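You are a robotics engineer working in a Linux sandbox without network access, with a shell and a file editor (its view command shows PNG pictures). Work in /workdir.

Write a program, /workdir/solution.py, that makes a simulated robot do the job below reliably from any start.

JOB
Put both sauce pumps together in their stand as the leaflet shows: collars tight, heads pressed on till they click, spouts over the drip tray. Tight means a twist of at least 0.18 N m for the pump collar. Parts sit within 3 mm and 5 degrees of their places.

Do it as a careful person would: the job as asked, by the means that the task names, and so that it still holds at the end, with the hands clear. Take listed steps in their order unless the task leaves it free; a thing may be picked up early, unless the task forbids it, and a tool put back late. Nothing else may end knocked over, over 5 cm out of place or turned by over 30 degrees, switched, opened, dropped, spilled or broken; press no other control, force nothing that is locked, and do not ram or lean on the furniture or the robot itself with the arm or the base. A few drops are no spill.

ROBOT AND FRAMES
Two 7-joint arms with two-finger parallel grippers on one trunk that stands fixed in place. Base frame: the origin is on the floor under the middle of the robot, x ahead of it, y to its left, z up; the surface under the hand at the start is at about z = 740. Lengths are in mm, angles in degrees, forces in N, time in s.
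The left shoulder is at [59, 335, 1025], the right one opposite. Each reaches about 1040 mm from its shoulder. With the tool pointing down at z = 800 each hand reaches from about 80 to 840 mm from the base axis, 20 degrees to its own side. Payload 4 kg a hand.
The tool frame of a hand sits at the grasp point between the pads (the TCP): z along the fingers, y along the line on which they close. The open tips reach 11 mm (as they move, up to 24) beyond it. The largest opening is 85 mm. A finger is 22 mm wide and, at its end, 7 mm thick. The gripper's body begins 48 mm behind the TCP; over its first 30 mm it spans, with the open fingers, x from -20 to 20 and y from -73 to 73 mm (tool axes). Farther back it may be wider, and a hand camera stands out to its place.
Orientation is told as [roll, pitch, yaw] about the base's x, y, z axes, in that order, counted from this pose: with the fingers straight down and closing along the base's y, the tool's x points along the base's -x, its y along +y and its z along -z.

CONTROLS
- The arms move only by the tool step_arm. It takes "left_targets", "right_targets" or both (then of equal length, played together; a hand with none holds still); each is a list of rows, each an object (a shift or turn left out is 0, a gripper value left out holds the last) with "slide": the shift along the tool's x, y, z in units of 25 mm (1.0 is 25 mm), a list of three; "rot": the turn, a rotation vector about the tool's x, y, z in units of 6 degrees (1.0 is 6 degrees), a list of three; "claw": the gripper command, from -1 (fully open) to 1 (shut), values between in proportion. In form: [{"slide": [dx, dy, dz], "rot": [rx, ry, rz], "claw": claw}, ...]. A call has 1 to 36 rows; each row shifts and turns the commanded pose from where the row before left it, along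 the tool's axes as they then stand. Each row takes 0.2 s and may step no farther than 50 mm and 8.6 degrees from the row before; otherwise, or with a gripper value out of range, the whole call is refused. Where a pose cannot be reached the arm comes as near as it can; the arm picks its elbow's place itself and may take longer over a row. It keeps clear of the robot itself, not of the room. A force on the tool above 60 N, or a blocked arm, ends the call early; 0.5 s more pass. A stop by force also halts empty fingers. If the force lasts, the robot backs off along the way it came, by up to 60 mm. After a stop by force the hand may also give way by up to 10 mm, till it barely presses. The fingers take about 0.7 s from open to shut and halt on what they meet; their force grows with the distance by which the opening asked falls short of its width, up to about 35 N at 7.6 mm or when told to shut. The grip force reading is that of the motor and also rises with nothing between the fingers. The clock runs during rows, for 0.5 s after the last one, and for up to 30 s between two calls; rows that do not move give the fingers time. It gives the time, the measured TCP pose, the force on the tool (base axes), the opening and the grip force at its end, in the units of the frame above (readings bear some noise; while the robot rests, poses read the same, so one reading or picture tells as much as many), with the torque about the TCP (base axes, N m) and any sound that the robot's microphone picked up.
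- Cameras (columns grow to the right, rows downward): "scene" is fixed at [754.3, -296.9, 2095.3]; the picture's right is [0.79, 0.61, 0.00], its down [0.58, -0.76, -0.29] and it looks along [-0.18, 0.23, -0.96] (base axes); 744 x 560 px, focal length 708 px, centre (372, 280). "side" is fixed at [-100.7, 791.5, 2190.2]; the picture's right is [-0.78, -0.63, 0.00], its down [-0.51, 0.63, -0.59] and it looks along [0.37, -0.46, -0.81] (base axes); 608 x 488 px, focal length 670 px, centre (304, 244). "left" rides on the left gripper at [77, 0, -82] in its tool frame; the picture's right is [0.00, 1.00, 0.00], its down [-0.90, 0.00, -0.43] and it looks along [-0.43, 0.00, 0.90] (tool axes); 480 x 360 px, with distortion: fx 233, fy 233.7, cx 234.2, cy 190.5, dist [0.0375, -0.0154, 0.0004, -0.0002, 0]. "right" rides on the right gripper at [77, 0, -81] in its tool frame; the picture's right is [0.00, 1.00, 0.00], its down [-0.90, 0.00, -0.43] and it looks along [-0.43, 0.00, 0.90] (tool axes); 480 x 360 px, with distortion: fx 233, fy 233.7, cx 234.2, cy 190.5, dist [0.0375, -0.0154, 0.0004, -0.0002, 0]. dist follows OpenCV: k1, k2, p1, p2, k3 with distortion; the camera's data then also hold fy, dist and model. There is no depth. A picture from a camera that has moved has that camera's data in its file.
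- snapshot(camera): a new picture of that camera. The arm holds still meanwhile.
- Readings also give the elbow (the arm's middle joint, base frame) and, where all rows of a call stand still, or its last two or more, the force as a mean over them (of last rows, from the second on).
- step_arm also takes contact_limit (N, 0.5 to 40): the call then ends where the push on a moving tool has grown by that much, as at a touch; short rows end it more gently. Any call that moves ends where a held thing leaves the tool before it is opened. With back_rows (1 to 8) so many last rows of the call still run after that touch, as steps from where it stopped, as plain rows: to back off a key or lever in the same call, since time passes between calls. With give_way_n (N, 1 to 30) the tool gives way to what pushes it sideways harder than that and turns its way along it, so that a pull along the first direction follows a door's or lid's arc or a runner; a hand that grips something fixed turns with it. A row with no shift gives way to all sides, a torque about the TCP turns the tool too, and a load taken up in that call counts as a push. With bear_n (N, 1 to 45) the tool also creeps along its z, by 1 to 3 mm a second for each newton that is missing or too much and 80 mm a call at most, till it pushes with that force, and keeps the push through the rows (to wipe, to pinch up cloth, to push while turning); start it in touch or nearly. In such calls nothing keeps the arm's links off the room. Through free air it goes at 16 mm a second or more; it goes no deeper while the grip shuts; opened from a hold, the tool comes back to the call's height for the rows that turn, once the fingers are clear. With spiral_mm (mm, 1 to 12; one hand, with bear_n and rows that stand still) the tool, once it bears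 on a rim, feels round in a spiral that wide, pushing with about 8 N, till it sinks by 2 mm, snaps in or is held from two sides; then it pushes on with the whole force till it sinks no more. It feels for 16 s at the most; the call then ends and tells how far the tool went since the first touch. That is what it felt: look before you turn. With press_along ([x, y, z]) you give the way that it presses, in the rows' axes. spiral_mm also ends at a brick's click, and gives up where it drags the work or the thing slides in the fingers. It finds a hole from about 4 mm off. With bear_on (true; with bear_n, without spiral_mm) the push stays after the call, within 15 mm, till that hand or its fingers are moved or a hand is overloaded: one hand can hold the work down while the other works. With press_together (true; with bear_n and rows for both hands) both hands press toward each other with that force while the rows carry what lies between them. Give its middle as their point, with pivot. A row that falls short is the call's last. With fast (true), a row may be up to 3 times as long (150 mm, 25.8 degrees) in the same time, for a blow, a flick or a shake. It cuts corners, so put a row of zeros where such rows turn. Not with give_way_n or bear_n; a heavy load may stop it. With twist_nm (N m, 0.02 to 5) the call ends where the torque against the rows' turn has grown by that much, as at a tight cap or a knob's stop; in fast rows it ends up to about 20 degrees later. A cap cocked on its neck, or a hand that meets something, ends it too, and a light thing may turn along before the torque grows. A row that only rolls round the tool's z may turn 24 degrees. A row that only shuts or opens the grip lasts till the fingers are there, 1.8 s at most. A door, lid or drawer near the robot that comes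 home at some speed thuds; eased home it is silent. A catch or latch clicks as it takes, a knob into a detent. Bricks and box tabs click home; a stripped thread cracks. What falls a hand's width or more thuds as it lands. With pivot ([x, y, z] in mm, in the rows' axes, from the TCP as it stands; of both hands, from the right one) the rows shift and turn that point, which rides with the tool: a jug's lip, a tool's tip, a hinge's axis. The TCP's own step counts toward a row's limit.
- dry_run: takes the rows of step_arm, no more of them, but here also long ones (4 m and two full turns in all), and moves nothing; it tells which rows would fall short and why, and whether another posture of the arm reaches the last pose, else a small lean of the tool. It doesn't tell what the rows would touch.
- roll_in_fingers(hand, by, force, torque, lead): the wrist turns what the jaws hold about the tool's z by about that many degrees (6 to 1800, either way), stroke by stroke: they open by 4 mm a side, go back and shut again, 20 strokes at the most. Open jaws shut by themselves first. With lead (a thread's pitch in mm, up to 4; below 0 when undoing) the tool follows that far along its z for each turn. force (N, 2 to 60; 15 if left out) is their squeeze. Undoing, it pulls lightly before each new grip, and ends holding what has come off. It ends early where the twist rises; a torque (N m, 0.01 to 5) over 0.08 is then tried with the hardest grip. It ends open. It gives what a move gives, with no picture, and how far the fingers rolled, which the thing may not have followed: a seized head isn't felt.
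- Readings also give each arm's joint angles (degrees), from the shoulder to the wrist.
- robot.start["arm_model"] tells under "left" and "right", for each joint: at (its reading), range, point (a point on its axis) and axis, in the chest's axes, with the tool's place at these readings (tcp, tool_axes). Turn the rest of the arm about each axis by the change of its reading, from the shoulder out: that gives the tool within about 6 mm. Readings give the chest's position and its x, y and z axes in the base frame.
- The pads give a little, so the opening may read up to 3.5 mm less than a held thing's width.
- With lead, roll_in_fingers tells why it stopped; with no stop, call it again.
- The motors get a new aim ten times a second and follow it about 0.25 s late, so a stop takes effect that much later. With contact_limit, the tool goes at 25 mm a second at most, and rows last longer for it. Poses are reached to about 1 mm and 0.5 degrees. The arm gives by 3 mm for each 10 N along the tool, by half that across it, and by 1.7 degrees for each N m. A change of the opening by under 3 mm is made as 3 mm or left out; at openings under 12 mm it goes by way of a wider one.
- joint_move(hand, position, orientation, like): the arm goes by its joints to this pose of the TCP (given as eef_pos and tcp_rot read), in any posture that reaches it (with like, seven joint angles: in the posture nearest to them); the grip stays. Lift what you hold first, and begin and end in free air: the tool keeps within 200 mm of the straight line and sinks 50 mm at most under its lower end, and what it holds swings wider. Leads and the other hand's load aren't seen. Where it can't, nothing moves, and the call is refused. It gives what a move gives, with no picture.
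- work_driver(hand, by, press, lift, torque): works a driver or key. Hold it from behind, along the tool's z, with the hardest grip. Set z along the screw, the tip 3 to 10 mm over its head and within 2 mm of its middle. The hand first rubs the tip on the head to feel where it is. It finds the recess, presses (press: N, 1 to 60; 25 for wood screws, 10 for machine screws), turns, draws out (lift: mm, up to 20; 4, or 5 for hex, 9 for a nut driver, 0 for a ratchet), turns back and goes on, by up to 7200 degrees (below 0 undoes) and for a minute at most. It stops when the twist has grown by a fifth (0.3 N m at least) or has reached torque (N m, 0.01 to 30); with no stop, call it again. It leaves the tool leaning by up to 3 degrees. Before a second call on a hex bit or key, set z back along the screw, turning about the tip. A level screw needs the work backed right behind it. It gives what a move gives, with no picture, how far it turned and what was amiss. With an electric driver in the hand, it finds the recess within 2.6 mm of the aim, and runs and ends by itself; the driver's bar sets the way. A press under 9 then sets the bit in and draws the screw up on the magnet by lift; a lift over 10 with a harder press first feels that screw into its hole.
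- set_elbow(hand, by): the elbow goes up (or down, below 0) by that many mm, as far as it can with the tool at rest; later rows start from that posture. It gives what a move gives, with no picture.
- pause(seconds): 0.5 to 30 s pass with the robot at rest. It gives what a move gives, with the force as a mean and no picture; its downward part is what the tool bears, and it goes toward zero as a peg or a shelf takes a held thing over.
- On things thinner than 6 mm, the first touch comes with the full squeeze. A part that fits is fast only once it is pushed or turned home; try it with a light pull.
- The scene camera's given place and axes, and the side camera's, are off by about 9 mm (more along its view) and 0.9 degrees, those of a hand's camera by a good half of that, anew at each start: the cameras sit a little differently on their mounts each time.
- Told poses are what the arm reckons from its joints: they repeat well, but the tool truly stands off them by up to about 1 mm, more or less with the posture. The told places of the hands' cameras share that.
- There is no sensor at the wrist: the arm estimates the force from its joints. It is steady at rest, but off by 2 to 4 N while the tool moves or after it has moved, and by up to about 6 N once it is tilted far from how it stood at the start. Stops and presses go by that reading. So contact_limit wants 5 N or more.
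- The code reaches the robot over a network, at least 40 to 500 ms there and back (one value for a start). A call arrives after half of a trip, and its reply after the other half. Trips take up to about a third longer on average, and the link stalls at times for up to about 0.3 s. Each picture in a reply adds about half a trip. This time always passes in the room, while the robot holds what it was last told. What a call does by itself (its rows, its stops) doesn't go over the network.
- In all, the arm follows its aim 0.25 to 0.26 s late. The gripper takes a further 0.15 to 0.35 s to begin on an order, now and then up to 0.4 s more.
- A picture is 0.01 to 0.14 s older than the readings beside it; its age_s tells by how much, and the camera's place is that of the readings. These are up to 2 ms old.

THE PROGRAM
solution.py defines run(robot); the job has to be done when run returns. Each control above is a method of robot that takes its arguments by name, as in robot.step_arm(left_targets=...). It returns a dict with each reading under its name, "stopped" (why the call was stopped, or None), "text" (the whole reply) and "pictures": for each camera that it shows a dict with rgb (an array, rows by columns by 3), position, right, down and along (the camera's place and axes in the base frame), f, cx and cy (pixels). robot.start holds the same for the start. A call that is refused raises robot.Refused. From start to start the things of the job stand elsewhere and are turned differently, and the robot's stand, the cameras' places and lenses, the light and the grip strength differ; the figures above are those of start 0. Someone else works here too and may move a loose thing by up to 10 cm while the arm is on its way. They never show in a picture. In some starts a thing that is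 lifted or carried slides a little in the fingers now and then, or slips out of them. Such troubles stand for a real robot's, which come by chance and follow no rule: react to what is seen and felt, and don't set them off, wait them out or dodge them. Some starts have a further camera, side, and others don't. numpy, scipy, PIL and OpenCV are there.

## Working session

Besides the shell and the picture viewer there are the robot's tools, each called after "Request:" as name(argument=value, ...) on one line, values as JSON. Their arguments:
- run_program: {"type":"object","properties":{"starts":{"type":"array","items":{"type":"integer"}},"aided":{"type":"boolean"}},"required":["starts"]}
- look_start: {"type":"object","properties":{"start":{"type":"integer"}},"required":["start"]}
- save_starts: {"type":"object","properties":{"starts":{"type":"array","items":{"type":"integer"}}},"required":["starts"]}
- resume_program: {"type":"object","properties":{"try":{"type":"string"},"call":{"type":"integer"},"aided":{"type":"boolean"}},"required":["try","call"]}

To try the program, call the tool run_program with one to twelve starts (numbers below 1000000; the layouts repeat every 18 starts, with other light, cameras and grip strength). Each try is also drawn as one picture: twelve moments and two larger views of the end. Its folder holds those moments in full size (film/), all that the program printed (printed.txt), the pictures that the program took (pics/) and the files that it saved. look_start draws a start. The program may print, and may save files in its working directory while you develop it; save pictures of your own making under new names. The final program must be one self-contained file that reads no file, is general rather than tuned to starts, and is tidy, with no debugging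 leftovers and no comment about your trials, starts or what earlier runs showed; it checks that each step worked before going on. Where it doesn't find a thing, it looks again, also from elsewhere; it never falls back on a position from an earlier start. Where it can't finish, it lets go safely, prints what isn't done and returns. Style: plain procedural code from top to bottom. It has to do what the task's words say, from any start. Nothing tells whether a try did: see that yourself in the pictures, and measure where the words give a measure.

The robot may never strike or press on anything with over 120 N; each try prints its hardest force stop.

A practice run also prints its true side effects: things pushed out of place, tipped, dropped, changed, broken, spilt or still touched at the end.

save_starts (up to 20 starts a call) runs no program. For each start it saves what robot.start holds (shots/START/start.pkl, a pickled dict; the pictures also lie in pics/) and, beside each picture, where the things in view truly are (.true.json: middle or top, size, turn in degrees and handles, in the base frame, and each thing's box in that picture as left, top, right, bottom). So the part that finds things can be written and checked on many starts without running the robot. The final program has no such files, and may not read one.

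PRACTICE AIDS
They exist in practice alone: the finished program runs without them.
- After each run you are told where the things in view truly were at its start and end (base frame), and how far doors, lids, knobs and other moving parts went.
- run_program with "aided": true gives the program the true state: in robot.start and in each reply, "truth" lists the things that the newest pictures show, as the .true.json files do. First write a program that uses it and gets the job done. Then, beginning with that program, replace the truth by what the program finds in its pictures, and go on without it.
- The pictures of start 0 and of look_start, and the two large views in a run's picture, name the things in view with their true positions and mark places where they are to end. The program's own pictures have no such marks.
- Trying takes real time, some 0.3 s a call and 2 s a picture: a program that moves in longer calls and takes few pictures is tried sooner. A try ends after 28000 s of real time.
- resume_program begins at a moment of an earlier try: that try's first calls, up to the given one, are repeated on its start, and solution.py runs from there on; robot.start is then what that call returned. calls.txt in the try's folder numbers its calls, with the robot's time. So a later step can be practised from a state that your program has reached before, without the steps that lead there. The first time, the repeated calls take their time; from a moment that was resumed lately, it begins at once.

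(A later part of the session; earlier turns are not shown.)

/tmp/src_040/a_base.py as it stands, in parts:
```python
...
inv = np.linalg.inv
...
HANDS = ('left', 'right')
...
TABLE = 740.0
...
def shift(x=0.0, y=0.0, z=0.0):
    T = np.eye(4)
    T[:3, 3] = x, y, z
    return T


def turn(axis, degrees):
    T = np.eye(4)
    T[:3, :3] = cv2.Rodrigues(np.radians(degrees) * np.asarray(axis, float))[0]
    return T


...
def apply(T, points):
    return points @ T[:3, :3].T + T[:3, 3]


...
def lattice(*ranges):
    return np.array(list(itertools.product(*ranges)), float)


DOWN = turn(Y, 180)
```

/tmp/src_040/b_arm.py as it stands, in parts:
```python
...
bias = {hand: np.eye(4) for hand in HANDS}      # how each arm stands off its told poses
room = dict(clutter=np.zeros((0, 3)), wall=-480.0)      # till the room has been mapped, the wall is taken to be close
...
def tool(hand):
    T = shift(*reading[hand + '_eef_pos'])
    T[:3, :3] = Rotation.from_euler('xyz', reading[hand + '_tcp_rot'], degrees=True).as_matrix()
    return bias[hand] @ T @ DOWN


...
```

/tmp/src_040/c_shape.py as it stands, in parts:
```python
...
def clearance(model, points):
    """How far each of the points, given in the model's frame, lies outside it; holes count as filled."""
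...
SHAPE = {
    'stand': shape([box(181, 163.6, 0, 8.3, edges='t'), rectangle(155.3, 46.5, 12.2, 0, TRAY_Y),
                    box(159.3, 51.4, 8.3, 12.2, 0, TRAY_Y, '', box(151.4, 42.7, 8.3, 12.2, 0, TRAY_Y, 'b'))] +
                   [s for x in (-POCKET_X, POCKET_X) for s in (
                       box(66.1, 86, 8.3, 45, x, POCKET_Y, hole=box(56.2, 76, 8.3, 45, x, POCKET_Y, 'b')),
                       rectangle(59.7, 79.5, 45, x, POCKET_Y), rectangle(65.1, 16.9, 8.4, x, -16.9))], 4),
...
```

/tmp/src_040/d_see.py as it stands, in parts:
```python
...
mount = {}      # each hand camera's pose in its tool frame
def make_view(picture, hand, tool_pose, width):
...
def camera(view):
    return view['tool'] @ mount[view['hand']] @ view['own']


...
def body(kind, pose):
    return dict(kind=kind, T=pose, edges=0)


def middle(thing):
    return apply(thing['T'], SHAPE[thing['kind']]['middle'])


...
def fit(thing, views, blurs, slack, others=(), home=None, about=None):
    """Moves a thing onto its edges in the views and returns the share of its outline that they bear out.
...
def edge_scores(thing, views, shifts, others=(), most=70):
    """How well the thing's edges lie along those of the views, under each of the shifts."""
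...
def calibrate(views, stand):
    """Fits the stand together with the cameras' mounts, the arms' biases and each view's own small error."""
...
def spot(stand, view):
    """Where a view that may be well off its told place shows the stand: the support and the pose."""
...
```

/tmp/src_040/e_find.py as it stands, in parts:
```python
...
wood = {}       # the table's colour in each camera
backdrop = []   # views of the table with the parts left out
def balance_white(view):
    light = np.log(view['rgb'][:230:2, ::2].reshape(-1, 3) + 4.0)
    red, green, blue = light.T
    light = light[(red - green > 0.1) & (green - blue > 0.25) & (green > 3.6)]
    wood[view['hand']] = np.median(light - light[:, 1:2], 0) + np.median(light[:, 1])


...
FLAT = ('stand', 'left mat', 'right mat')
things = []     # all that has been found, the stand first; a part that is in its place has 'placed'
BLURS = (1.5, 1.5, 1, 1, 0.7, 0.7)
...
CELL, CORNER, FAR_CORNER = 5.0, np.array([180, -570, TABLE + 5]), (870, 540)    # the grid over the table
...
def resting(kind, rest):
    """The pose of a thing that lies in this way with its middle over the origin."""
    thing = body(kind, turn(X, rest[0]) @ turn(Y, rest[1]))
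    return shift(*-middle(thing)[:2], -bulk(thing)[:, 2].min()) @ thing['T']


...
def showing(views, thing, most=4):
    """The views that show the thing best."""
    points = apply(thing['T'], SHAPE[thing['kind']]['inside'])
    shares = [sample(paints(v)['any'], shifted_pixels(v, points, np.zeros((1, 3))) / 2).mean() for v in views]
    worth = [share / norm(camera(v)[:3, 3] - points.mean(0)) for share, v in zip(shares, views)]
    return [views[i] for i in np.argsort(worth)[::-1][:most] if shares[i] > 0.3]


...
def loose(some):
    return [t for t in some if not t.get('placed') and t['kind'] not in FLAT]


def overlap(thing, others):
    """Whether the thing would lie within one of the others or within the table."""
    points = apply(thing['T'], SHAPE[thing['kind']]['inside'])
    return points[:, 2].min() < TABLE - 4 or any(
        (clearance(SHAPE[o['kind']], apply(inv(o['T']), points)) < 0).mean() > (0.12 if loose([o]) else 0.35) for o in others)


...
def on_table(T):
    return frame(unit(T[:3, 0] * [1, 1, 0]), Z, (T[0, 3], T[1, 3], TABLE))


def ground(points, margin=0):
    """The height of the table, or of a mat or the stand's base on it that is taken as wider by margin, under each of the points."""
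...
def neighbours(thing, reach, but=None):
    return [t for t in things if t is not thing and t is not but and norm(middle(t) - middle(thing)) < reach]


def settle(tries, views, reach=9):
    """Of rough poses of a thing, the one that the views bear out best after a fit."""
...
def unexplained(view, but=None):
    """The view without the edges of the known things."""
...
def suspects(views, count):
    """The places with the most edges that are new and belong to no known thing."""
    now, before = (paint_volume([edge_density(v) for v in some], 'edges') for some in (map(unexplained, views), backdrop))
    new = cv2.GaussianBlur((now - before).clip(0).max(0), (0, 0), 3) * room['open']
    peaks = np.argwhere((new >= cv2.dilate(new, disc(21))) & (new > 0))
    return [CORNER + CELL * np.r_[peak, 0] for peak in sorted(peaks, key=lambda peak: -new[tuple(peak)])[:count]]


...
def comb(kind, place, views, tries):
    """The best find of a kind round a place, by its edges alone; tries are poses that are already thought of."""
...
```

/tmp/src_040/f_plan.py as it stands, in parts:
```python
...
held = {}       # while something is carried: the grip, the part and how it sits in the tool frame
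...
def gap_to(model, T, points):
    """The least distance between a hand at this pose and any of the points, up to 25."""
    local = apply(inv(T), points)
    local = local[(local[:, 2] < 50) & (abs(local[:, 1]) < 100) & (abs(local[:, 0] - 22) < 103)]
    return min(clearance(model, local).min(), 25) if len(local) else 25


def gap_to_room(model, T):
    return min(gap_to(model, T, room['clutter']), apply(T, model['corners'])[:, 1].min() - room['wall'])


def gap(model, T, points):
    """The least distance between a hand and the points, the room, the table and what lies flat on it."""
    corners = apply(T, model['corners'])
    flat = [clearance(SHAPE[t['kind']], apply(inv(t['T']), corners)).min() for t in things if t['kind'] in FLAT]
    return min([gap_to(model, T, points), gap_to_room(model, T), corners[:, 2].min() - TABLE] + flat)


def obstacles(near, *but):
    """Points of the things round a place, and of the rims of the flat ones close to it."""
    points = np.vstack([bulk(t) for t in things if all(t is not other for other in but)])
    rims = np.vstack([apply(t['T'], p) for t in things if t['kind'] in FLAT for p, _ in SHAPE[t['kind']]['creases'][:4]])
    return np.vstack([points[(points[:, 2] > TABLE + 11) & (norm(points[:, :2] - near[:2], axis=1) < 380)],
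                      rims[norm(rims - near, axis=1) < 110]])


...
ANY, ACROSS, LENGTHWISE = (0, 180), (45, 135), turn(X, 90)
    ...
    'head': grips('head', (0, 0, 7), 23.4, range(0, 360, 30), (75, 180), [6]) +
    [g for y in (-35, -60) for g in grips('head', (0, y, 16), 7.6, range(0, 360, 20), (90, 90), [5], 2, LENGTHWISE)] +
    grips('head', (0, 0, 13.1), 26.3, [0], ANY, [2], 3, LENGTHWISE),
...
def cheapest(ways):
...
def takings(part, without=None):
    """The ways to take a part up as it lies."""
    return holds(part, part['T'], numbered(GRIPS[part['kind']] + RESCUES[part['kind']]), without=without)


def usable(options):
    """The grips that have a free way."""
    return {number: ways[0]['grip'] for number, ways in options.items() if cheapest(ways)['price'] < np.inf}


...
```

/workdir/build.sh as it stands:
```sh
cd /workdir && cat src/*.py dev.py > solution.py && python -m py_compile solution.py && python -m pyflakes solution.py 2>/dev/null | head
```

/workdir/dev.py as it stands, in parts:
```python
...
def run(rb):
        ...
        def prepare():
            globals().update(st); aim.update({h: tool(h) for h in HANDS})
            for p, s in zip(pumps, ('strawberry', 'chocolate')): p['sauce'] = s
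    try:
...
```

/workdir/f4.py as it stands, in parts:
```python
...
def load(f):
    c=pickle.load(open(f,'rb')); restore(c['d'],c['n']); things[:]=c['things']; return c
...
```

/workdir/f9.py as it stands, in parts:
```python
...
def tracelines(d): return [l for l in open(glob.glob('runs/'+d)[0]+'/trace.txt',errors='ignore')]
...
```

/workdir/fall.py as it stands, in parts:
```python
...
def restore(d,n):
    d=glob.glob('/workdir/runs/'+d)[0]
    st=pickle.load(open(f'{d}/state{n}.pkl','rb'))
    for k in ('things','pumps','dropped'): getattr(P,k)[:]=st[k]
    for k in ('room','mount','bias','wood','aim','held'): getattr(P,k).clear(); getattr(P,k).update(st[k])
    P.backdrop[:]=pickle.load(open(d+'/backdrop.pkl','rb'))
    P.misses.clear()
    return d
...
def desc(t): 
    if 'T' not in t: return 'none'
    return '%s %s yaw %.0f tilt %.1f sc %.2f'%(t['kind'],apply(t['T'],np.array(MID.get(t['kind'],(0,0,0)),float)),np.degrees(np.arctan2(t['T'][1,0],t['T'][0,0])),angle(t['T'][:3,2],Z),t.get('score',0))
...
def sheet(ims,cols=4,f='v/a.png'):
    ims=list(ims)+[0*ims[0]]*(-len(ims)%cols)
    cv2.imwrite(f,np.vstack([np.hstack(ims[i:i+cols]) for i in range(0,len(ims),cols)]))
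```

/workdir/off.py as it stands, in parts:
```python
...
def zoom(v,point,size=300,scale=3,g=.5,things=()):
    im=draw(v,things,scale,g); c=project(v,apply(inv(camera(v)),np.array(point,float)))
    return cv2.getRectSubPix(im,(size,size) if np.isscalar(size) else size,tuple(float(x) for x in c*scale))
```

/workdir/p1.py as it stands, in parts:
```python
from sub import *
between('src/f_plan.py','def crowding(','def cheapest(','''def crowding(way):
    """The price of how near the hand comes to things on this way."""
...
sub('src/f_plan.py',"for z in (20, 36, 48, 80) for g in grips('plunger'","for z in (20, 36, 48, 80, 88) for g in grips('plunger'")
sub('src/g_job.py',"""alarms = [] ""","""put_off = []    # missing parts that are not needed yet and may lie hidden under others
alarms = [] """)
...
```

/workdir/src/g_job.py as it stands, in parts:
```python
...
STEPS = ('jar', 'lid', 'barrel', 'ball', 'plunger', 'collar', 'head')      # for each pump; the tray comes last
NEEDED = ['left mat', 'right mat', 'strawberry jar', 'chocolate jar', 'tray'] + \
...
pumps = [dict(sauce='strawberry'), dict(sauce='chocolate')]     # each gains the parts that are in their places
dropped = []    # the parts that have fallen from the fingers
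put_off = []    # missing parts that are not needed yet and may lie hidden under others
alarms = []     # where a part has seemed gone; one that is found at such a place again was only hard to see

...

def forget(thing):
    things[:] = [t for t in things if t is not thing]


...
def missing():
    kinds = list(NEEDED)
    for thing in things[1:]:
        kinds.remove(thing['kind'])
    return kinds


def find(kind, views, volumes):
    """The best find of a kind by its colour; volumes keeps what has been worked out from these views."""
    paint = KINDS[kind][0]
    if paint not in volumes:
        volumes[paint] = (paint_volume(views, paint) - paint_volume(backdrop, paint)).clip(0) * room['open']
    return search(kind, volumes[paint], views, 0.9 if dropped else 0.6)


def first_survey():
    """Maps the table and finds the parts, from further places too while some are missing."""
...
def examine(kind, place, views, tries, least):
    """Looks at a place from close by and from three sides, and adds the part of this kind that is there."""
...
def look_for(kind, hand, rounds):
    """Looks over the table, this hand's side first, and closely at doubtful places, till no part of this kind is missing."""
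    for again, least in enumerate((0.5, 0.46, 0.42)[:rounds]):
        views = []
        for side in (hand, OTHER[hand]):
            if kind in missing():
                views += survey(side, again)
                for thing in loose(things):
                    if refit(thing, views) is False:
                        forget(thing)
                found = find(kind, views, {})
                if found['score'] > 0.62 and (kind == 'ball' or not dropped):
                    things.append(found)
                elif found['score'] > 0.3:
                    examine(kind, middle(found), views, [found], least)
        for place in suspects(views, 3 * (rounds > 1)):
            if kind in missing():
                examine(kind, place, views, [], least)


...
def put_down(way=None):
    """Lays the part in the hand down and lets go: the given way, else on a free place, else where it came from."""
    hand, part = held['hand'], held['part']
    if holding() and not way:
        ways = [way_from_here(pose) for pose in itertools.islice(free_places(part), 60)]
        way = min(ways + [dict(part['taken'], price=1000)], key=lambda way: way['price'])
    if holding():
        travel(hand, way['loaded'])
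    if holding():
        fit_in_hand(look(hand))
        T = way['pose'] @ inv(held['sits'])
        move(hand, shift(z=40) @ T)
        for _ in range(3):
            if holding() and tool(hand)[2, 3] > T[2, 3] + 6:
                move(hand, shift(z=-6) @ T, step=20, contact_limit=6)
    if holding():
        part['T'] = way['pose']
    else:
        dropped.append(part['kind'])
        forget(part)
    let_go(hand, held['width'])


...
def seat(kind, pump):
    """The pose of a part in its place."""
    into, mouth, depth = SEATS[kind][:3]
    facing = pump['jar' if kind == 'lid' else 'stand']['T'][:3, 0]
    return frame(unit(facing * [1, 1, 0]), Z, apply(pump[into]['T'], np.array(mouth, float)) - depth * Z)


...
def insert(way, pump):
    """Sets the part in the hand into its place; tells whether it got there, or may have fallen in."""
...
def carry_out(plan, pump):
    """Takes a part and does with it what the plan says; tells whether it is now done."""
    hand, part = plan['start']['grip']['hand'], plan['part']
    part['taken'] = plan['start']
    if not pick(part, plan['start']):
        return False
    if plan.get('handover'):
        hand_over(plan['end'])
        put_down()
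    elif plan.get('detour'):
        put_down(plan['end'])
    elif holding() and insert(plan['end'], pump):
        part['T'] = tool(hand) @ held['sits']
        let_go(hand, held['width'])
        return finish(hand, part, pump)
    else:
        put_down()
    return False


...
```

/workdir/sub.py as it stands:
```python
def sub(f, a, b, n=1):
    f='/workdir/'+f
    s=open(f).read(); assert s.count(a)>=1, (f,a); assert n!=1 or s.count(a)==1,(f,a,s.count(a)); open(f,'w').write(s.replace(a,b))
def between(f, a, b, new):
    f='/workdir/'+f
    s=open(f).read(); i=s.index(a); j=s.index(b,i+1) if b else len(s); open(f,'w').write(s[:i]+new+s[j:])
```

```bash
cd /workdir && cat > cl.py <<'EOF'
# views of a run without a log: tool pose from the told camera pose
from f9 import *
def told(c):
    T=shift(*c['position']); T[:3,:3]=Rotation.from_matrix(np.array([c[k] for k in ('right','down','along')]).T).as_matrix(); return T
def told_mounts(full):
    L=pickle.load(open(full+'/log.pkl','rb')); M={}; rd={}
    for n,k,r in L:
        if n=='snapshot':
            h=k['camera']; T=shift(*rd[h+'_eef_pos']); T[:3,:3]=Rotation.from_euler('xyz',rd[h+'_tcp_rot'],degrees=True).as_matrix()
            M.setdefault(h,inv(T@DOWN)@told(r['pictures'][h]))
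        elif n!='dry_run': rd.update(r)
    return M
def cviews(d,names,M,width=85):
    V=[]
    for n in names:
        f=glob.glob(f'runs/{d}/pics/{n}_*.png')[0]; c=json.load(open(f[:-4]+'.json')); h=f[:-4].split('_')[-1]
        c['rgb']=cv2.imread(f)[:,:,::-1].copy(); V.append(make_view(c,h,P.bias[h]@told(c)@inv(M[h]),width))
    return V
def between_pics(d,a,b): return [n for n in sorted(int(os.path.basename(f).split('_')[0]) for f in glob.glob(f'runs/{d}/pics/*.png')) if a<=n<=b]
EOF
cat > f54.py <<'EOF'
from cl import *
d='040_start297'; D='041_start297'
L=[l.split() for l in tracelines(D)]; inst=[(int(l[0]),l[-1]) for l in L if '==' in l]; print(inst)
n=[a for a,k in inst if k=='head'][0]
full=restore(D,n); M=told_mounts(full); P.dropped.append('head')
for t in loose(things): print(desc(t))
forget([t for t in loose(things) if t['kind']=='head' and middle(t)[1]<0][0])
print([p['sauce'] for p in sorted(pumps, key=lambda pump: -pump['jar']['T'][0, 3])])
for a,b,c in ((455,471,0),(475,488,0),(455,488,0)):
    V=cviews(d,between_pics(d,a,b),M); t=find('head',V,{}); print(a,b,desc(t),t['edges'])
V=cviews(d,between_pics(d,475,488),M); print(suspects(V,3))
V=cviews(d,between_pics(d,475,507),M)
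t=comb('head',np.array([511,-82,745.]),V,[]); print(desc(t),t['edges'],middle(t))
pickle.dump(t,open('/tmp/head297.pkl','wb'))
for least in (0.5,-2):
    P.room['least gap']=least
    print(least,[(g['hand'],g['width'],round(cheapest(takings(t)[n])['price'],1)) for n,g in usable(takings(t)).items()])
sheet([zoom(v,middle(t),(400,330),2,0.9,things=[t]) for v in V[-6:]+V[:1]],4)
EOF
rm -f v/a.png; python f54.py;  awk '$1>395 && $1<434' runs/040_start297/calls.txt | tr '\n' ';'
```

```text
[(63, 'jar'), (82, 'jar'), (102, 'lid'), (122, 'lid'), (142, 'barrel'), (161, 'barrel'), (233, 'ball'), (252, 'ball'), (271, 'plunger'), (289, 'plunger'), (343, 'collar'), (372, 'collar'), (402, 'head'), (432, 'head'), (462, 'tray')]
tray [ 332.12 -206.94  759.5 ] yaw 118 tilt 0.0 sc 0.70
head [ 431.29 -325.    763.3 ] yaw -0 tilt 0.0 sc 0.77
head [435.38 291.64 760.11] yaw -168 tilt 7.1 sc 0.96
['strawberry', 'chocolate']
455 471 head [761.11  55.7  755.7 ] yaw -28 tilt 78.6 sc 0.46 136
475 488 head [ 531.64 -172.82  753.3 ] yaw -73 tilt 0.0 sc 0.30 82
455 488 head [ 604.92 -153.59  761.59] yaw -92 tilt 0.0 sc 0.28 492
[array([ 310., -150.,  745.]), array([ 495., -100.,  745.]), array([ 660., -175.,  745.])]
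head [514.67 -81.91 775.63] yaw 28 tilt 82.2 sc 0.56 450 [523.39 -67.48 770.19]
0.5 [('left', 7.6, np.float64(9.6)), ('left', 7.6, np.float64(13.6)), ('right', 7.6, np.float64(8.7)), ('left', 7.6, np.float64(7.1)), ('right', 7.6, np.float64(6.3)), ('left', 7.6, np.float64(10.0)), ('left', 7.6, np.float64(6.4)), ('left', 7.6, np.float64(12.3)), ('right', 7.6, np.float64(6.7)), ('left', 7.6, np.float64(4.1)), ('right', 7.6, np.float64(3.0))]
-2 [('left', 7.6, np.float64(9.6)), ('left', 7.6, np.float64(13.6)), ('right', 7.6, np.float64(8.7)), ('left', 7.6, np.float64(7.1)), ('right', 7.6, np.float64(6.3)), ('left', 7.6, np.float64(10.0)), ('left', 7.6, np.float64(6.4)), ('left', 7.6, np.float64(12.3)), ('right', 7.6, np.float64(6.7)), ('left', 7.6, np.float64(4.1)), ('right', 7.6, np.float64(3.0))]
396 886.5 s step_arm;397 886.9 s snapshot;398 889.7 s step_arm;399 891.9 s step_arm;400 893.3 s step_arm;401 897.9 s step_arm;402 899.7 s step_arm;403 901.1 s step_arm;404 902.8 s step_arm;405 906.2 s step_arm;406 906.5 s snapshot;407 909.2 s step_arm;408 909.5 s snapshot;409 912.2 s step_arm;410 912.5 s snapshot;411 915.6 s step_arm;412 918.5 s step_arm;413 920.0 s set_elbow;414 920.3 s snapshot;415 922.8 s step_arm;416 923.1 s snapshot;417 927.8 s step_arm;418 928.9 s set_elbow;419 929.2 s snapshot;420 931.7 s step_arm;421 931.9 s snapshot;422 940.1 s step_arm;423 941.8 s step_arm;424 945.4 s step_arm;425 945.6 s snapshot;426 948.4 s step_arm;427 948.6 s snapshot;428 951.3 s step_arm;429 951.6 s snapshot;430 956.7 s step_arm;431 956.9 s snapshot;432 959.4 s step_arm;433 959.7 s snapshot;
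```

View /workdir/v/a.png

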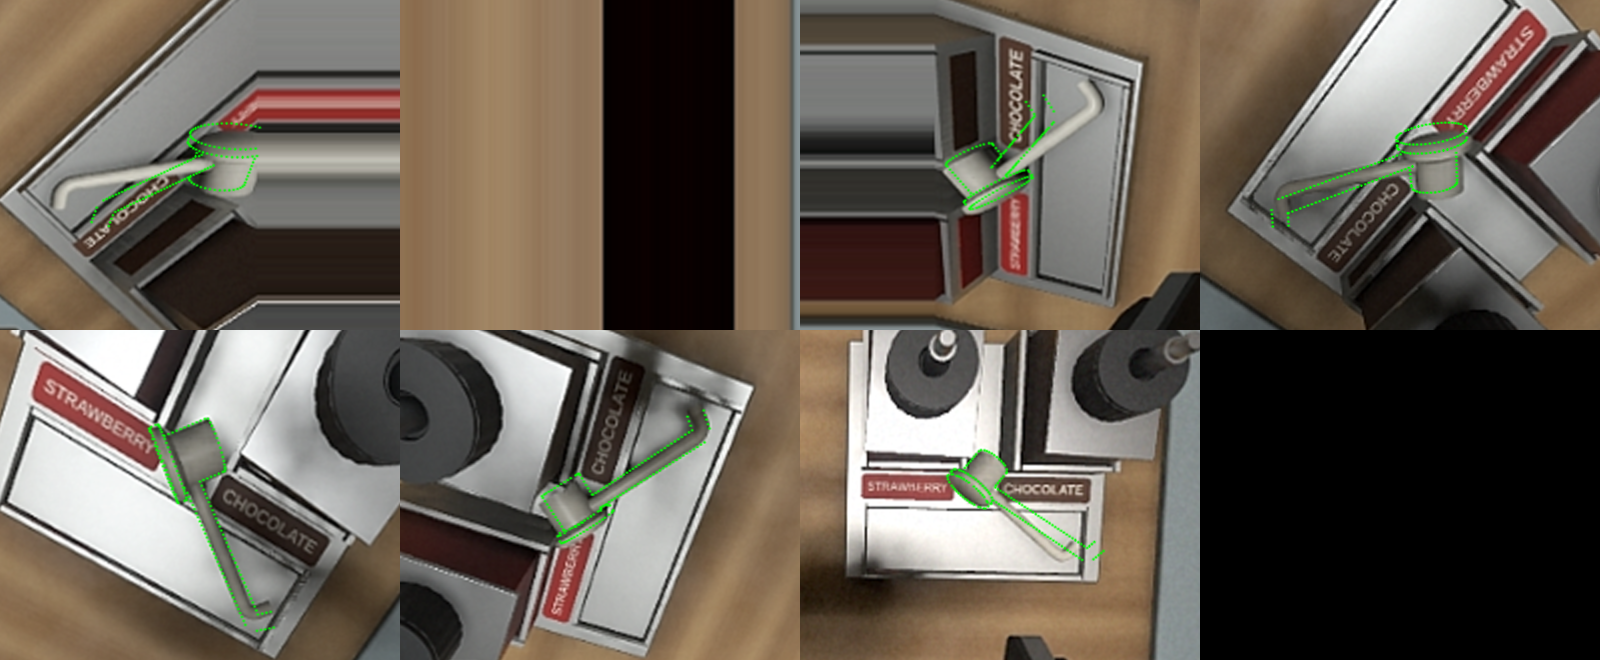

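```bash
cd /workdir && cat > f55.py <<'EOF'
from cl import *
d='040_start297'; D='041_start297'
full=restore(D,402); M=told_mounts(full); P.dropped.append('head')
forget([t for t in loose(things) if t['kind']=='head' and middle(t)[1]<0][0])
V=cviews(d,between_pics(d,475,507),M)
t=pickle.load(open('/tmp/head297.pkl','rb'))
best=[]
for rest in ((0,76),(0,-76)):
  for yaw in range(0,360,6):
    q=body('head',turn(Z,yaw)@resting('head',rest))
    q['T']=shift(*(np.array([511,-82,759])-apply(q['T'],np.array(MID['head'],float)))*[1,1,0])@shift(z=749)@q['T']
    sh=lattice(range(-8,9,2),range(-8,9,2),(-2,2)); S=showing(V,q); s=edge_scores(q,S,sh); best.append((s.max(),rest,yaw,body('head',shift(*sh[s.argmax()])@q['T'])))
best.sort(key=lambda b:-b[0]); print([b[:3] for b in best[:4]])
q=best[0][3]; S=showing(V,q,8); print(fit(q,S,(2,2)+BLURS,(4,)*6),desc(q),q['edges'],[list(map(id,V)).index(id(v)) for v in S])
print('overlap',overlap(q,neighbours(q,150)),'low',apply(q['T'],SHAPE['head']['inside'])[:,2].min())
r=settle([dict(q)],V,6); print(desc(r),r['edges'])
U=[unexplained(v) for v in V]; r=settle([dict(q)],U,6); print(desc(r),r['edges'])
pickle.dump(q,open('/tmp/head297t.pkl','wb'))
for least in (0.5,-2):
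    P.room['least gap']=least; T=takings(q)
    print(least,[(g['hand'],g['width'],round(float(cheapest(T[n])['price']),1)) for n,g in usable(T).items()])
sheet([zoom(v,middle(q),(400,330),2,0.9,things=[q]) for v in V[-6:]+V[:1]],4)
EOF
rm -f v/a.png; python f55.py
```

```text
[(np.float64(0.3232040599900849), (0, -76), 318), (np.float64(0.3158543196766965), (0, -76), 324), (np.float64(0.25894112703276845), (0, 76), 0), (np.float64(0.2516189942876977), (0, -76), 330)]
0.389703088098173 head [511.9  -81.6  759.64] yaw -77 tilt 82.1 sc 0.00 1340 [11, 10, 12, 0, 7, 9, 1, 6]
overlap False low 749.8714134762744
head [512.58 -80.74 760.91] yaw -70 tilt 81.4 sc 0.50 645
head [512.36 -81.08 760.84] yaw -72 tilt 81.6 sc 0.57 478
0.5 []
-2 [('left', 7.6, 23.7), ('left', 7.6, 23.8), ('right', 7.6, 23.5), ('left', 7.6, 25.8), ('left', 7.6, 26.0), ('right', 7.6, 25.9)]
```

View /workdir/v/a.png

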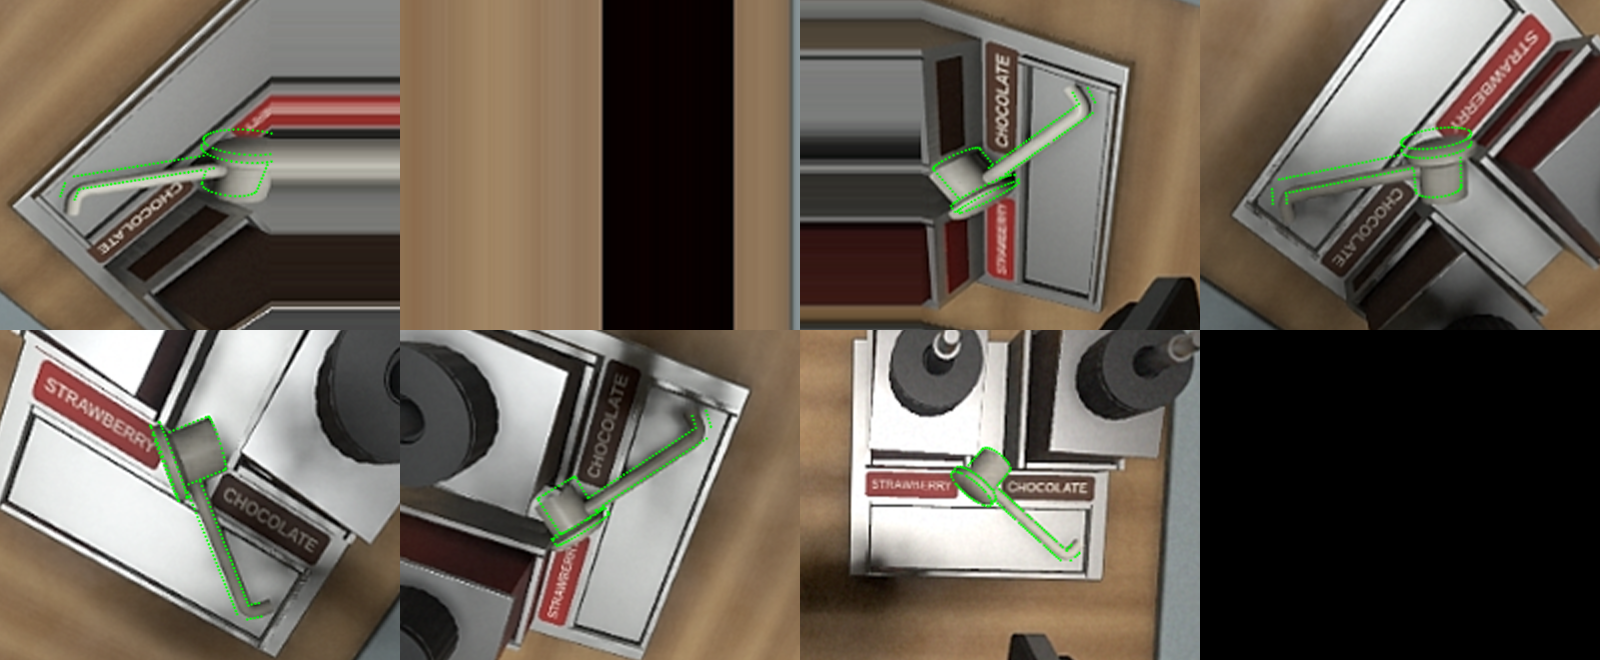

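```bash
cd /workdir && cat >> cl.py <<'EOF'
def own_prepare(d,M,stand_xy_yaw):
    """calibration and first survey from the run's own pictures"""
    N=between_pics(d,1,10**6); things.clear(); P.backdrop.clear(); P.dropped.clear(); P.wood.clear(); P.mount.update(M); P.bias.update({h:np.eye(4) for h in HANDS})
    V=cviews(d,N[:9],M)
    for v in V:
        if v['hand'] not in P.wood: balance_white(v)
    stand=dict(body('stand',shift(*stand_xy_yaw[:2],740)@turn(Z,stand_xy_yaw[2])),placed=True); things.append(stand); V=V[1:]
    for view in V:
        view['support'], T = spot(stand, view)
        view['own'] = inv(camera(view)) @ stand['T'] @ inv(T) @ camera(view)
    print([round(v['support'],2) for v in V]); calibrate(V,stand); stand['T']=on_table(stand['T'])
    S=iter([cviews(d,N[9:16],M),cviews(d,N[16:23],M)]); old=P.survey; P.survey=lambda *a: next(S); first_survey(); P.survey=old
    P.pumps[:]=[dict(sauce='strawberry',stand=stand),dict(sauce='chocolate',stand=stand)]
def place_all(steps):
    for kind,i in steps:
        pump=P.pumps[i]; k=pump['sauce']+' jar' if kind=='jar' else kind
        c=[t for t in loose(things) if t['kind']==k]; t=max(c,key=lambda t:middle(t)[1]*(1-2*i)); t.update(T=seat(k,pump),placed=True); pump[kind]=t
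def save_state(dirname,n):
    os.makedirs(dirname,exist_ok=True)
    pickle.dump({k:getattr(P,k) for k in ('things','room','mount','bias','wood','aim','held','pumps','dropped')},open(f'{dirname}/state{n}.pkl','wb'))
    pickle.dump([{k: v[k] for k in ('hand', 'K', 'own', 'tool', 'paints', 'lines', 'rgb', 'fingers')} for v in P.backdrop], open(dirname+'/backdrop.pkl','wb'))
EOF
cat > f56.py <<'EOF'
from cl import *
d='040_start297'; D='041_start297'
full=restore(D,402); M=told_mounts(full); print([P.mount[h][:3,3] for h in HANDS])
own_prepare(d,M,(545,-57,-91)); print([P.mount[h][:3,3] for h in HANDS])
place_all([(k,i) for k in STEPS[:-1] for i in (0,1)])
P.dropped.append('head'); forget([t for t in loose(things) if t['kind']=='head' and middle(t)[1]<0][0])
save_state('runs/040_start297',404); pickle.dump(M,open('/tmp/M297.pkl','wb'))
V=cviews(d,between_pics(d,475,507),M)
t=comb('head',np.array([495,-100,745.]),V,[]); print(desc(t),t['edges'])
q=pickle.load(open('/tmp/head297t.pkl','rb')); S=showing(V,q,8); print(fit(q,S,(2,2)+BLURS,(4,)*6),desc(q)); pickle.dump(q,open('/tmp/head297t.pkl','wb'))
sheet([zoom(v,middle(t),(400,330),2,0.9,things=[t]) for v in V[-6:]+V[:1]],4)
EOF
rm -f v/a.png; python f56.py
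```

```text
[array([ 76.77,   7.5 , -81.61]), array([ 70.1 ,  -2.09, -73.31])]Traceback (most recent call last):
  File "/workdir/f56.py", line 4, in <module>
    own_prepare(d,M,(545,-57,-91)); print([P.mount[h][:3,3] for h in HANDS])
    ~~~~~~~~~~~^^^^^^^^^^^^^^^^^^^
  File "/workdir/cl.py", line 23, in own_prepare
    V=cviews(d,N[:9],M)
  File "/workdir/cl.py", line 16, in cviews
    f=glob.glob(f'runs/{d}/pics/{n}_*.png')[0]; c=json.load(open(f[:-4]+'.json')); h=f[:-4].split('_')[-1]
      ~~~~~~~~~~~~~~~~~~~~~~~~~~~~~~~~~~~~~^^^
IndexError: list index out of range
```

View /workdir/v/a.png

```text
The path /workdir/v/a.png does not exist. Please provide a valid path.
```

```bash
cd /workdir && sed -i 's|pics/{n}_\*.png|pics/{n:03d}_*.png|' cl.py && python f56.py
```

```text
[array([ 76.77,   7.5 , -81.61]), array([ 70.1 ,  -2.09, -73.31])]
[np.float64(0.82), np.float64(0.82), np.float64(0.86), np.float64(0.87), np.float64(0.83), np.float64(0.85), np.float64(0.85), np.float64(0.86)]
[array([ 77.21,   8.22, -82.51]), array([ 72.73,  -2.35, -72.78])]
head [512.95 -81.39 760.43] yaw -93 tilt 83.0 sc 0.77 496
0.5243594601477043 head [513.13 -81.53 760.13] yaw -89 tilt 83.4 sc 0.00
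```

View /workdir/v/a.png

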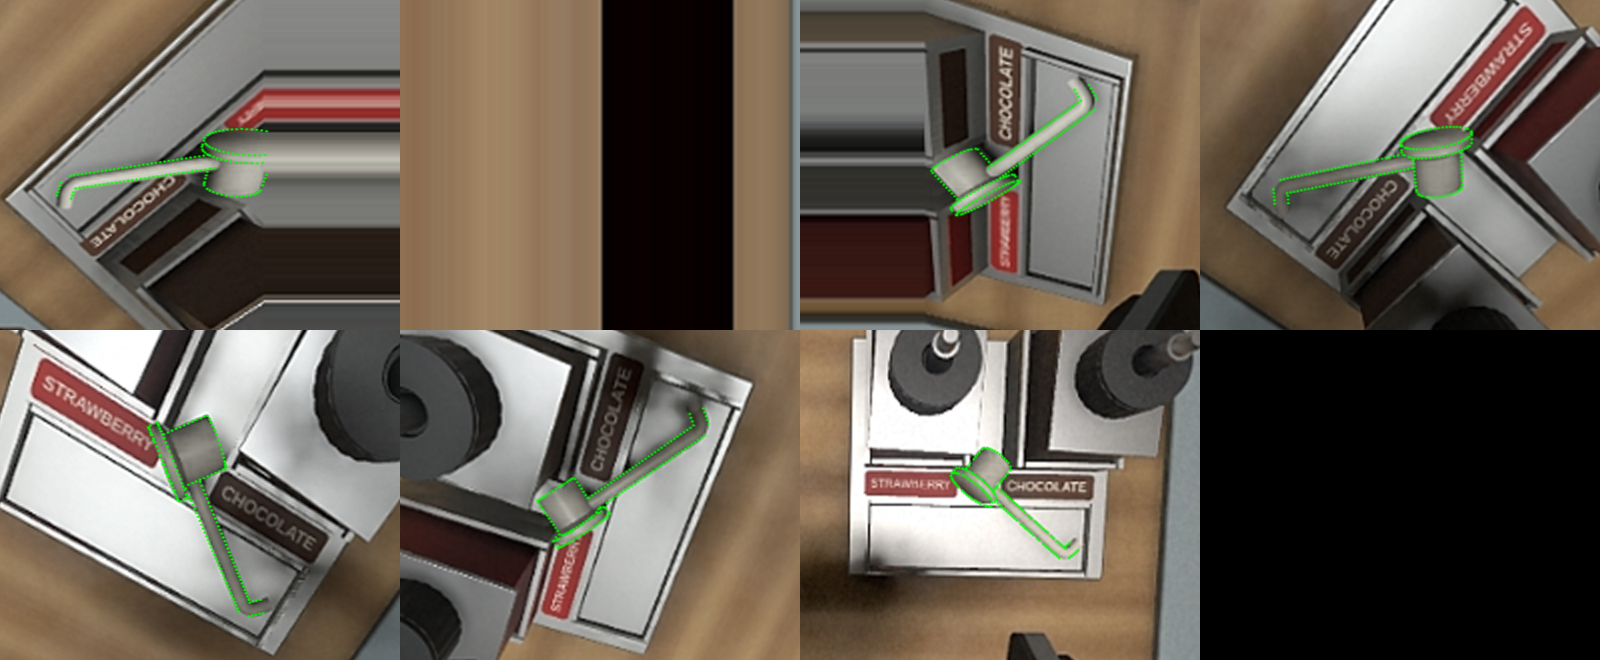

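```bash
cd /workdir && cat > f57.py <<'EOF'
from cl import *
d='040_start297'; M=pickle.load(open('/tmp/M297.pkl','rb'))
restore(d,404); place_all([('head',0)])
print(between_pics(d,530,780))
for a,b in ((538,551),(565,582),(619,631),(653,668),(690,705),(726,742)):
    V=cviews(d,between_pics(d,a,b),M); t=find('head',V,{}); print(a,b,len(V),desc(t),t['edges'],[s[:2] for s in suspects(V,6)],flush=True)
q=pickle.load(open('/tmp/head297t.pkl','rb')); things.append(q)
for least in (0.5,-2):
    P.room['least gap']=least; T=takings(q)
    print(least,[(g['hand'],g['width'],g['point'][1],round(float(cheapest(T[n])['price']),1)) for n,g in usable(T).items()])
EOF
python f57.py
```

```text
[530, 535, 538, 540, 542, 545, 547, 549, 551, 556, 559, 562, 565, 567, 569, 573, 575, 577, 579, 582, 585, 588, 593, 595, 597, 601, 603, 605, 611, 613, 615, 619, 621, 623, 625, 627, 629, 631, 637, 639, 642, 645, 647, 649, 653, 655, 657, 659, 662, 664, 668, 672, 674, 676, 680, 683, 686, 690, 693, 695, 698, 701, 703, 705, 710, 712, 715, 718, 720, 722, 726, 728, 731, 733, 737, 739, 742, 746, 748, 750, 754, 756, 759, 765, 767, 769]
538 551 7 head [ 557.21 -173.95  763.3 ] yaw -89 tilt 0.0 sc 0.43 86 [array([775.,  85.]), array([ 310., -155.]), array([710., -65.]), array([ 495., -100.]), array([800., 410.]), array([ 660., -165.])]
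565 582 8 head [ 369.77 -527.5   758.13] yaw -93 tilt 11.3 sc 0.38 158 [array([ 365., -505.]), array([ 440., -505.]), array([ 330., -195.]), array([ 495., -100.]), array([675., 195.]), array([ 800., -515.])]
619 631 7 head [ 541.13 -173.42  754.16] yaw -74 tilt 5.6 sc 0.39 158 [array([ 330., -185.]), array([800., 105.]), array([710., -70.]), array([475., 455.]), array([ 490., -100.]), array([685., 275.])]
653 668 7 head [652.51 -67.35 758.63] yaw -4 tilt 8.5 sc 0.35 97 [array([ 660., -115.]), array([ 415., -520.]), array([395.,  35.]), array([ 325., -195.]), array([ 540., -515.]), array([ 650., -235.])]
690 705 7 head [ 564.36 -173.52  763.55] yaw -102 tilt 63.8 sc 0.58 118 [array([710., -70.]), array([785.,  85.]), array([ 325., -175.]), array([ 400., -120.]), array([255.,  -5.]), array([ 695., -195.])]
726 742 7 head [588.87  99.86 765.69] yaw 87 tilt 8.6 sc 0.47 147 [array([575., 110.]), array([ 385., -520.]), array([ 330., -200.]), array([285., -15.]), array([ 800., -505.]), array([ 490., -105.])]
0.5 []
-2 [('left', 7.6, np.float64(-35.0), 25.3)]
```

```bash
cd /workdir && cat > /tmp/e.py <<'EOF'
import sys; sys.path.insert(0,'/workdir')
from sub import *
f='src/f_plan.py'
sub(f,'''    flat = [clearance(SHAPE[t['kind']], apply(inv(t['T']), corners)).min() for t in things if t['kind'] in FLAT]
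    return min([gap_to(model, T, points), gap_to_room(model, T), corners[:, 2].min() - TABLE] + flat)
''','''    return min(gap_to(model, T, points), gap_to_room(model, T), (corners[:, 2] - ground(corners, 2)).min())
''')
sub(f,"for p, _ in SHAPE[t['kind']]['creases'][:4]])","for p, _ in SHAPE[t['kind']]['creases']])")
sub(f,"and of the rims of the flat ones close to it","and of the edges of the flat ones close to it")
EOF
python /tmp/e.py; cat > f58.py <<'EOF'
from cl import *
d='040_start297'; M=pickle.load(open('/tmp/M297.pkl','rb'))
for first in (0,1):
  restore(d,404)
  if first: place_all([('head',0)])
  q=pickle.load(open('/tmp/head297t.pkl','rb')); things.append(q)
  for least in (0.5,-2):
    P.room['least gap']=least; T=takings(q)
    print(least,[(g['hand'],g['width'],float(g['point'][1]),round(float(cheapest(T[n])['price']),1)) for n,g in usable(T).items()])
  for n,ways in T.items():
    w=ways[0]; g=w['grip']
    if g['width']<8 and g['hand']=='left':
        c=apply(w['tool'],w['model']['corners']); loc=apply(inv(w['tool']),w['points']); cl=clearance(w['model'],loc)
        print(g['point'],w['tool'][:3,2],'pts %.1f'%cl.min(),w['points'][cl.argmin()],'ground %.1f'%(c[:,2]-ground(c,2)).min())
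EOF
python f58.py
```

```text
0.5 []
-2 [('left', 7.6, -35.0, 18.7), ('left', 7.6, -35.0, 18.9), ('right', 7.6, -35.0, 18.8)]
[  0. -35.  16.] [-0.    0.17 -0.98] pts -11.4 [ 543.49 -122.61  828.6 ] ground 3.9
[  0. -35.  16.] [ 0.26 -0.06 -0.97] pts -0.8 [496.93 -77.51 752.2 ] ground 2.0
[  0. -35.  16.] [ 0.48 -0.28 -0.83] pts -2.3 [506.42 -66.58 752.2 ] ground -2.8
[  0. -35.  16.] [ 0.65 -0.47 -0.59] pts -5.3 [497.12 -66.42 752.2 ] ground -6.6
[  0. -35.  16.] [-0.    0.17 -0.98] pts -11.4 [ 543.49 -122.61  828.6 ] ground 3.9
[  0. -35.  16.] [ 0.26 -0.06 -0.97] pts -0.8 [496.93 -77.51 752.2 ] ground 2.0
[  0. -35.  16.] [ 0.48 -0.28 -0.83] pts -2.3 [506.42 -66.58 752.2 ] ground -2.8
[  0. -35.  16.] [ 0.65 -0.47 -0.59] pts -5.3 [497.12 -66.42 752.2 ] ground -6.6
[  0. -60.  16.] [ 0.26 -0.06 -0.97] pts -2.6 [487.43 -88.44 752.2 ] ground -1.2
[  0. -60.  16.] [ 0.48 -0.28 -0.83] pts -4.7 [478.14 -88.27 752.2 ] ground -6.0
[  0. -60.  16.] [ 0.65 -0.47 -0.59] pts -6.0 [478.14 -88.27 752.2 ] ground -9.9
[  0. -60.  16.] [ 0.26 -0.06 -0.97] pts -2.6 [487.43 -88.44 752.2 ] ground -1.2
[  0. -60.  16.] [ 0.48 -0.28 -0.83] pts -4.7 [478.14 -88.27 752.2 ] ground -6.0
[  0. -60.  16.] [ 0.65 -0.47 -0.59] pts -6.0 [478.14 -88.27 752.2 ] ground -9.9
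0.5 []
-2 [('left', 7.6, -35.0, 18.7)]
[  0. -35.  16.] [-0.    0.17 -0.98] pts -11.4 [ 543.49 -122.61  828.6 ] ground 3.9
[  0. -35.  16.] [ 0.26 -0.06 -0.97] pts -0.8 [496.93 -77.51 752.2 ] ground 2.0
[  0. -35.  16.] [ 0.48 -0.28 -0.83] pts -2.3 [506.42 -66.58 752.2 ] ground -2.8
[  0. -35.  16.] [ 0.65 -0.47 -0.59] pts -5.3 [497.12 -66.42 752.2 ] ground -6.6
[  0. -35.  16.] [-0.    0.17 -0.98] pts -11.4 [ 543.49 -122.61  828.6 ] ground 3.9
[  0. -35.  16.] [ 0.26 -0.06 -0.97] pts -6.9 [542.14  -8.11 893.35] ground 2.0
[  0. -35.  16.] [ 0.48 -0.28 -0.83] pts -2.3 [506.42 -66.58 752.2 ] ground -2.8
[  0. -35.  16.] [ 0.65 -0.47 -0.59] pts -5.3 [497.12 -66.42 752.2 ] ground -6.6
[  0. -60.  16.] [ 0.26 -0.06 -0.97] pts -2.6 [487.43 -88.44 752.2 ] ground -1.2
[  0. -60.  16.] [ 0.48 -0.28 -0.83] pts -4.7 [478.14 -88.27 752.2 ] ground -6.0
[  0. -60.  16.] [ 0.65 -0.47 -0.59] pts -6.0 [478.14 -88.27 752.2 ] ground -9.9
[  0. -60.  16.] [ 0.26 -0.06 -0.97] pts -2.6 [487.43 -88.44 752.2 ] ground -1.2
[  0. -60.  16.] [ 0.48 -0.28 -0.83] pts -4.7 [478.14 -88.27 752.2 ] ground -6.0
[  0. -60.  16.] [ 0.65 -0.47 -0.59] pts -6.0 [478.14 -88.27 752.2 ] ground -9.9
```

```bash
cd /workdir && cat > /tmp/e.py <<'EOF'
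import sys; sys.path.insert(0,'/workdir')
from sub import *
f='src/f_plan.py'
sub(f,"7.6, range(0, 360, 20), (90, 90), [5], 2, LENGTHWISE)","7.6, range(0, 360, 15), (90, 90), [5, 2.5], 2, LENGTHWISE)")
f='src/g_job.py'
sub(f,'''alarms = []  ''','''last_seen = {}  # for each kind, the part that was last lost sight of
alarms = []  ''')
sub(f,'''def forget(thing):
''','''def forget(thing):
    last_seen[thing['kind']] = thing
''')
sub(f,'''        for place in suspects(views, 3 * (rounds > 1)):
            if kind in missing():
                examine(kind, place, views, [], least)
''','''        if rounds > 1 and kind in missing():
            examine(kind, np.r_[middle(last_seen[kind])[:2], CORNER[2]], views, [last_seen[kind]], least)
            for place in suspects(views, 3 + 2 * again):
                if kind in missing():
                    examine(kind, place, views, [], least)
''')
sub(f,'''        dropped.append(part['kind'])
        forget(part)
''','''        part['T'] = tool(hand) @ held['sits']
        dropped.append(part['kind'])
        forget(part)
''')
EOF
python /tmp/e.py; python f58.py | grep -v pts; ./build.sh; echo '[["/workdir/runs/040_start297", 404, 902.8]]' > resume.json
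```

```text
0.5 [('left', 7.6, -35.0, 8.8), ('left', 7.6, -35.0, 9.0), ('right', 7.6, -35.0, 8.8), ('left', 7.6, -60.0, 12.8), ('left', 7.6, -60.0, 13.0), ('right', 7.6, -60.0, 13.2)]
-2 [('left', 7.6, -35.0, 13.6), ('left', 7.6, -35.0, 8.8), ('left', 7.6, -35.0, 25.6), ('left', 7.6, -35.0, 22.0), ('left', 7.6, -35.0, 13.7), ('right', 7.6, -35.0, 13.6), ('left', 7.6, -35.0, 9.0), ('right', 7.6, -35.0, 8.8), ('left', 7.6, -35.0, 27.2), ('right', 7.6, -35.0, 23.0), ('left', 7.6, -35.0, 23.5), ('right', 7.6, -35.0, 19.4), ('left', 7.6, -60.0, 22.5), ('left', 7.6, -60.0, 12.8), ('left', 7.6, -60.0, 22.7), ('right', 7.6, -60.0, 23.0), ('left', 7.6, -60.0, 13.0), ('right', 7.6, -60.0, 13.2)]
0.5 [('left', 7.6, -35.0, 8.8), ('left', 7.6, -60.0, 12.8), ('left', 7.6, -60.0, 13.0), ('right', 7.6, -60.0, 13.2)]
-2 [('left', 7.6, -35.0, 13.6), ('left', 7.6, -35.0, 8.8), ('left', 7.6, -60.0, 22.5), ('left', 7.6, -60.0, 12.8), ('left', 7.6, -60.0, 22.7), ('right', 7.6, -60.0, 23.0), ('left', 7.6, -60.0, 13.0), ('right', 7.6, -60.0, 13.2)]
```

```bash
cd /workdir && cat > /tmp/e.py <<'EOF'
import sys; sys.path.insert(0,'/workdir')
from sub import *
sub('dev.py',"""            for p, s in zip(pumps, ('strawberry'""","""            last_seen.update({k: body(k, min((tool(h) for h in HANDS), key=lambda T: abs(T[1, 3]))) for k in NEEDED})
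            for p, s in zip(pumps, ('strawberry'""")
EOF
python /tmp/e.py; ./build.sh
```

```text
(no output)
```

Request:
resume_program(try="runs/040_start297", call=404, aided=true)

```text
start 297: the program ran to its end; ended at 4602 s after 1446 calls; force stops 0; side effects: none; picture: runs/042_start297/film.png
truly, at the start (base frame, mm): pump stand middle [545.0, -57.0, 762.0], turned -91.0 degrees; strawberry jar middle [683.0, 178.0, 784.0], turned 175.0 degrees; jar lid middle [594.0, 336.0, 754.0], turned -114.0 degrees; pump barrel middle [347.0, 230.0, 796.0], turned -150.0 degrees; valve ball middle [513.0, 91.0, 757.0], turned -69.0 degrees; pump plunger middle [586.0, 259.0, 801.0], turned 21.0 degrees; chocolate jar middle [576.0, -342.0, 789.0], turned 24.0 degrees; jar lid middle [598.0, -232.0, 762.0], turned -46.0 degrees; pump barrel middle [643.0, -430.0, 786.0], turned -109.0 degrees; valve ball middle [510.0, -207.0, 757.0], turned 71.0 degrees; pump plunger middle [450.0, -414.0, 791.0], turned -58.0 degrees; drip tray middle [332.0, -207.0, 759.0], turned -62.0 degrees; pump collar middle [507.0, 318.0, 759.0], turned -176.0 degrees; pump head middle [436.0, 291.0, 760.0], turned -169.0 degrees; pump collar middle [430.0, -230.0, 763.0], turned -90.0 degrees; pump head middle [430.0, -326.0, 763.0], turned 0.0 degrees
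truly, at the end (base frame, mm): pump stand middle [545.0, -57.0, 762.0], turned -91.0 degrees; strawberry jar middle [584.0, -10.0, 787.0], turned 88.0 degrees; jar lid middle [582.0, -106.0, 832.0], turned 86.0 degrees; pump barrel middle [582.0, -106.0, 806.0], turned 116.0 degrees; valve ball middle [583.0, -10.0, 770.0], turned -74.0 degrees; pump plunger middle [582.0, -106.0, 842.0], turned 15.0 degrees; chocolate jar middle [582.0, -106.0, 787.0], turned 87.0 degrees; jar lid middle [584.0, -10.0, 832.0], turned 87.0 degrees; pump barrel middle [583.0, -10.0, 806.0], turned -67.0 degrees; valve ball middle [582.0, -106.0, 770.0], turned 31.0 degrees; pump plunger middle [583.0, -10.0, 842.0], turned -19.0 degrees; drip tray middle [332.0, -207.0, 759.0], turned -62.0 degrees; pump collar middle [584.0, -10.0, 846.0], turned 48.0 degrees; pump head middle [547.0, -9.0, 895.0], turned -91.0 degrees; pump collar middle [582.0, -106.0, 846.0], turned -120.0 degrees; pump head middle [508.0, -77.0, 763.0], turned 153.0 degrees
Stopped: the head would not go into its place. Not in place: head of the chocolate pump, drip tray.
 hea:406 | real 1990 cpu 728 calls 1447
```

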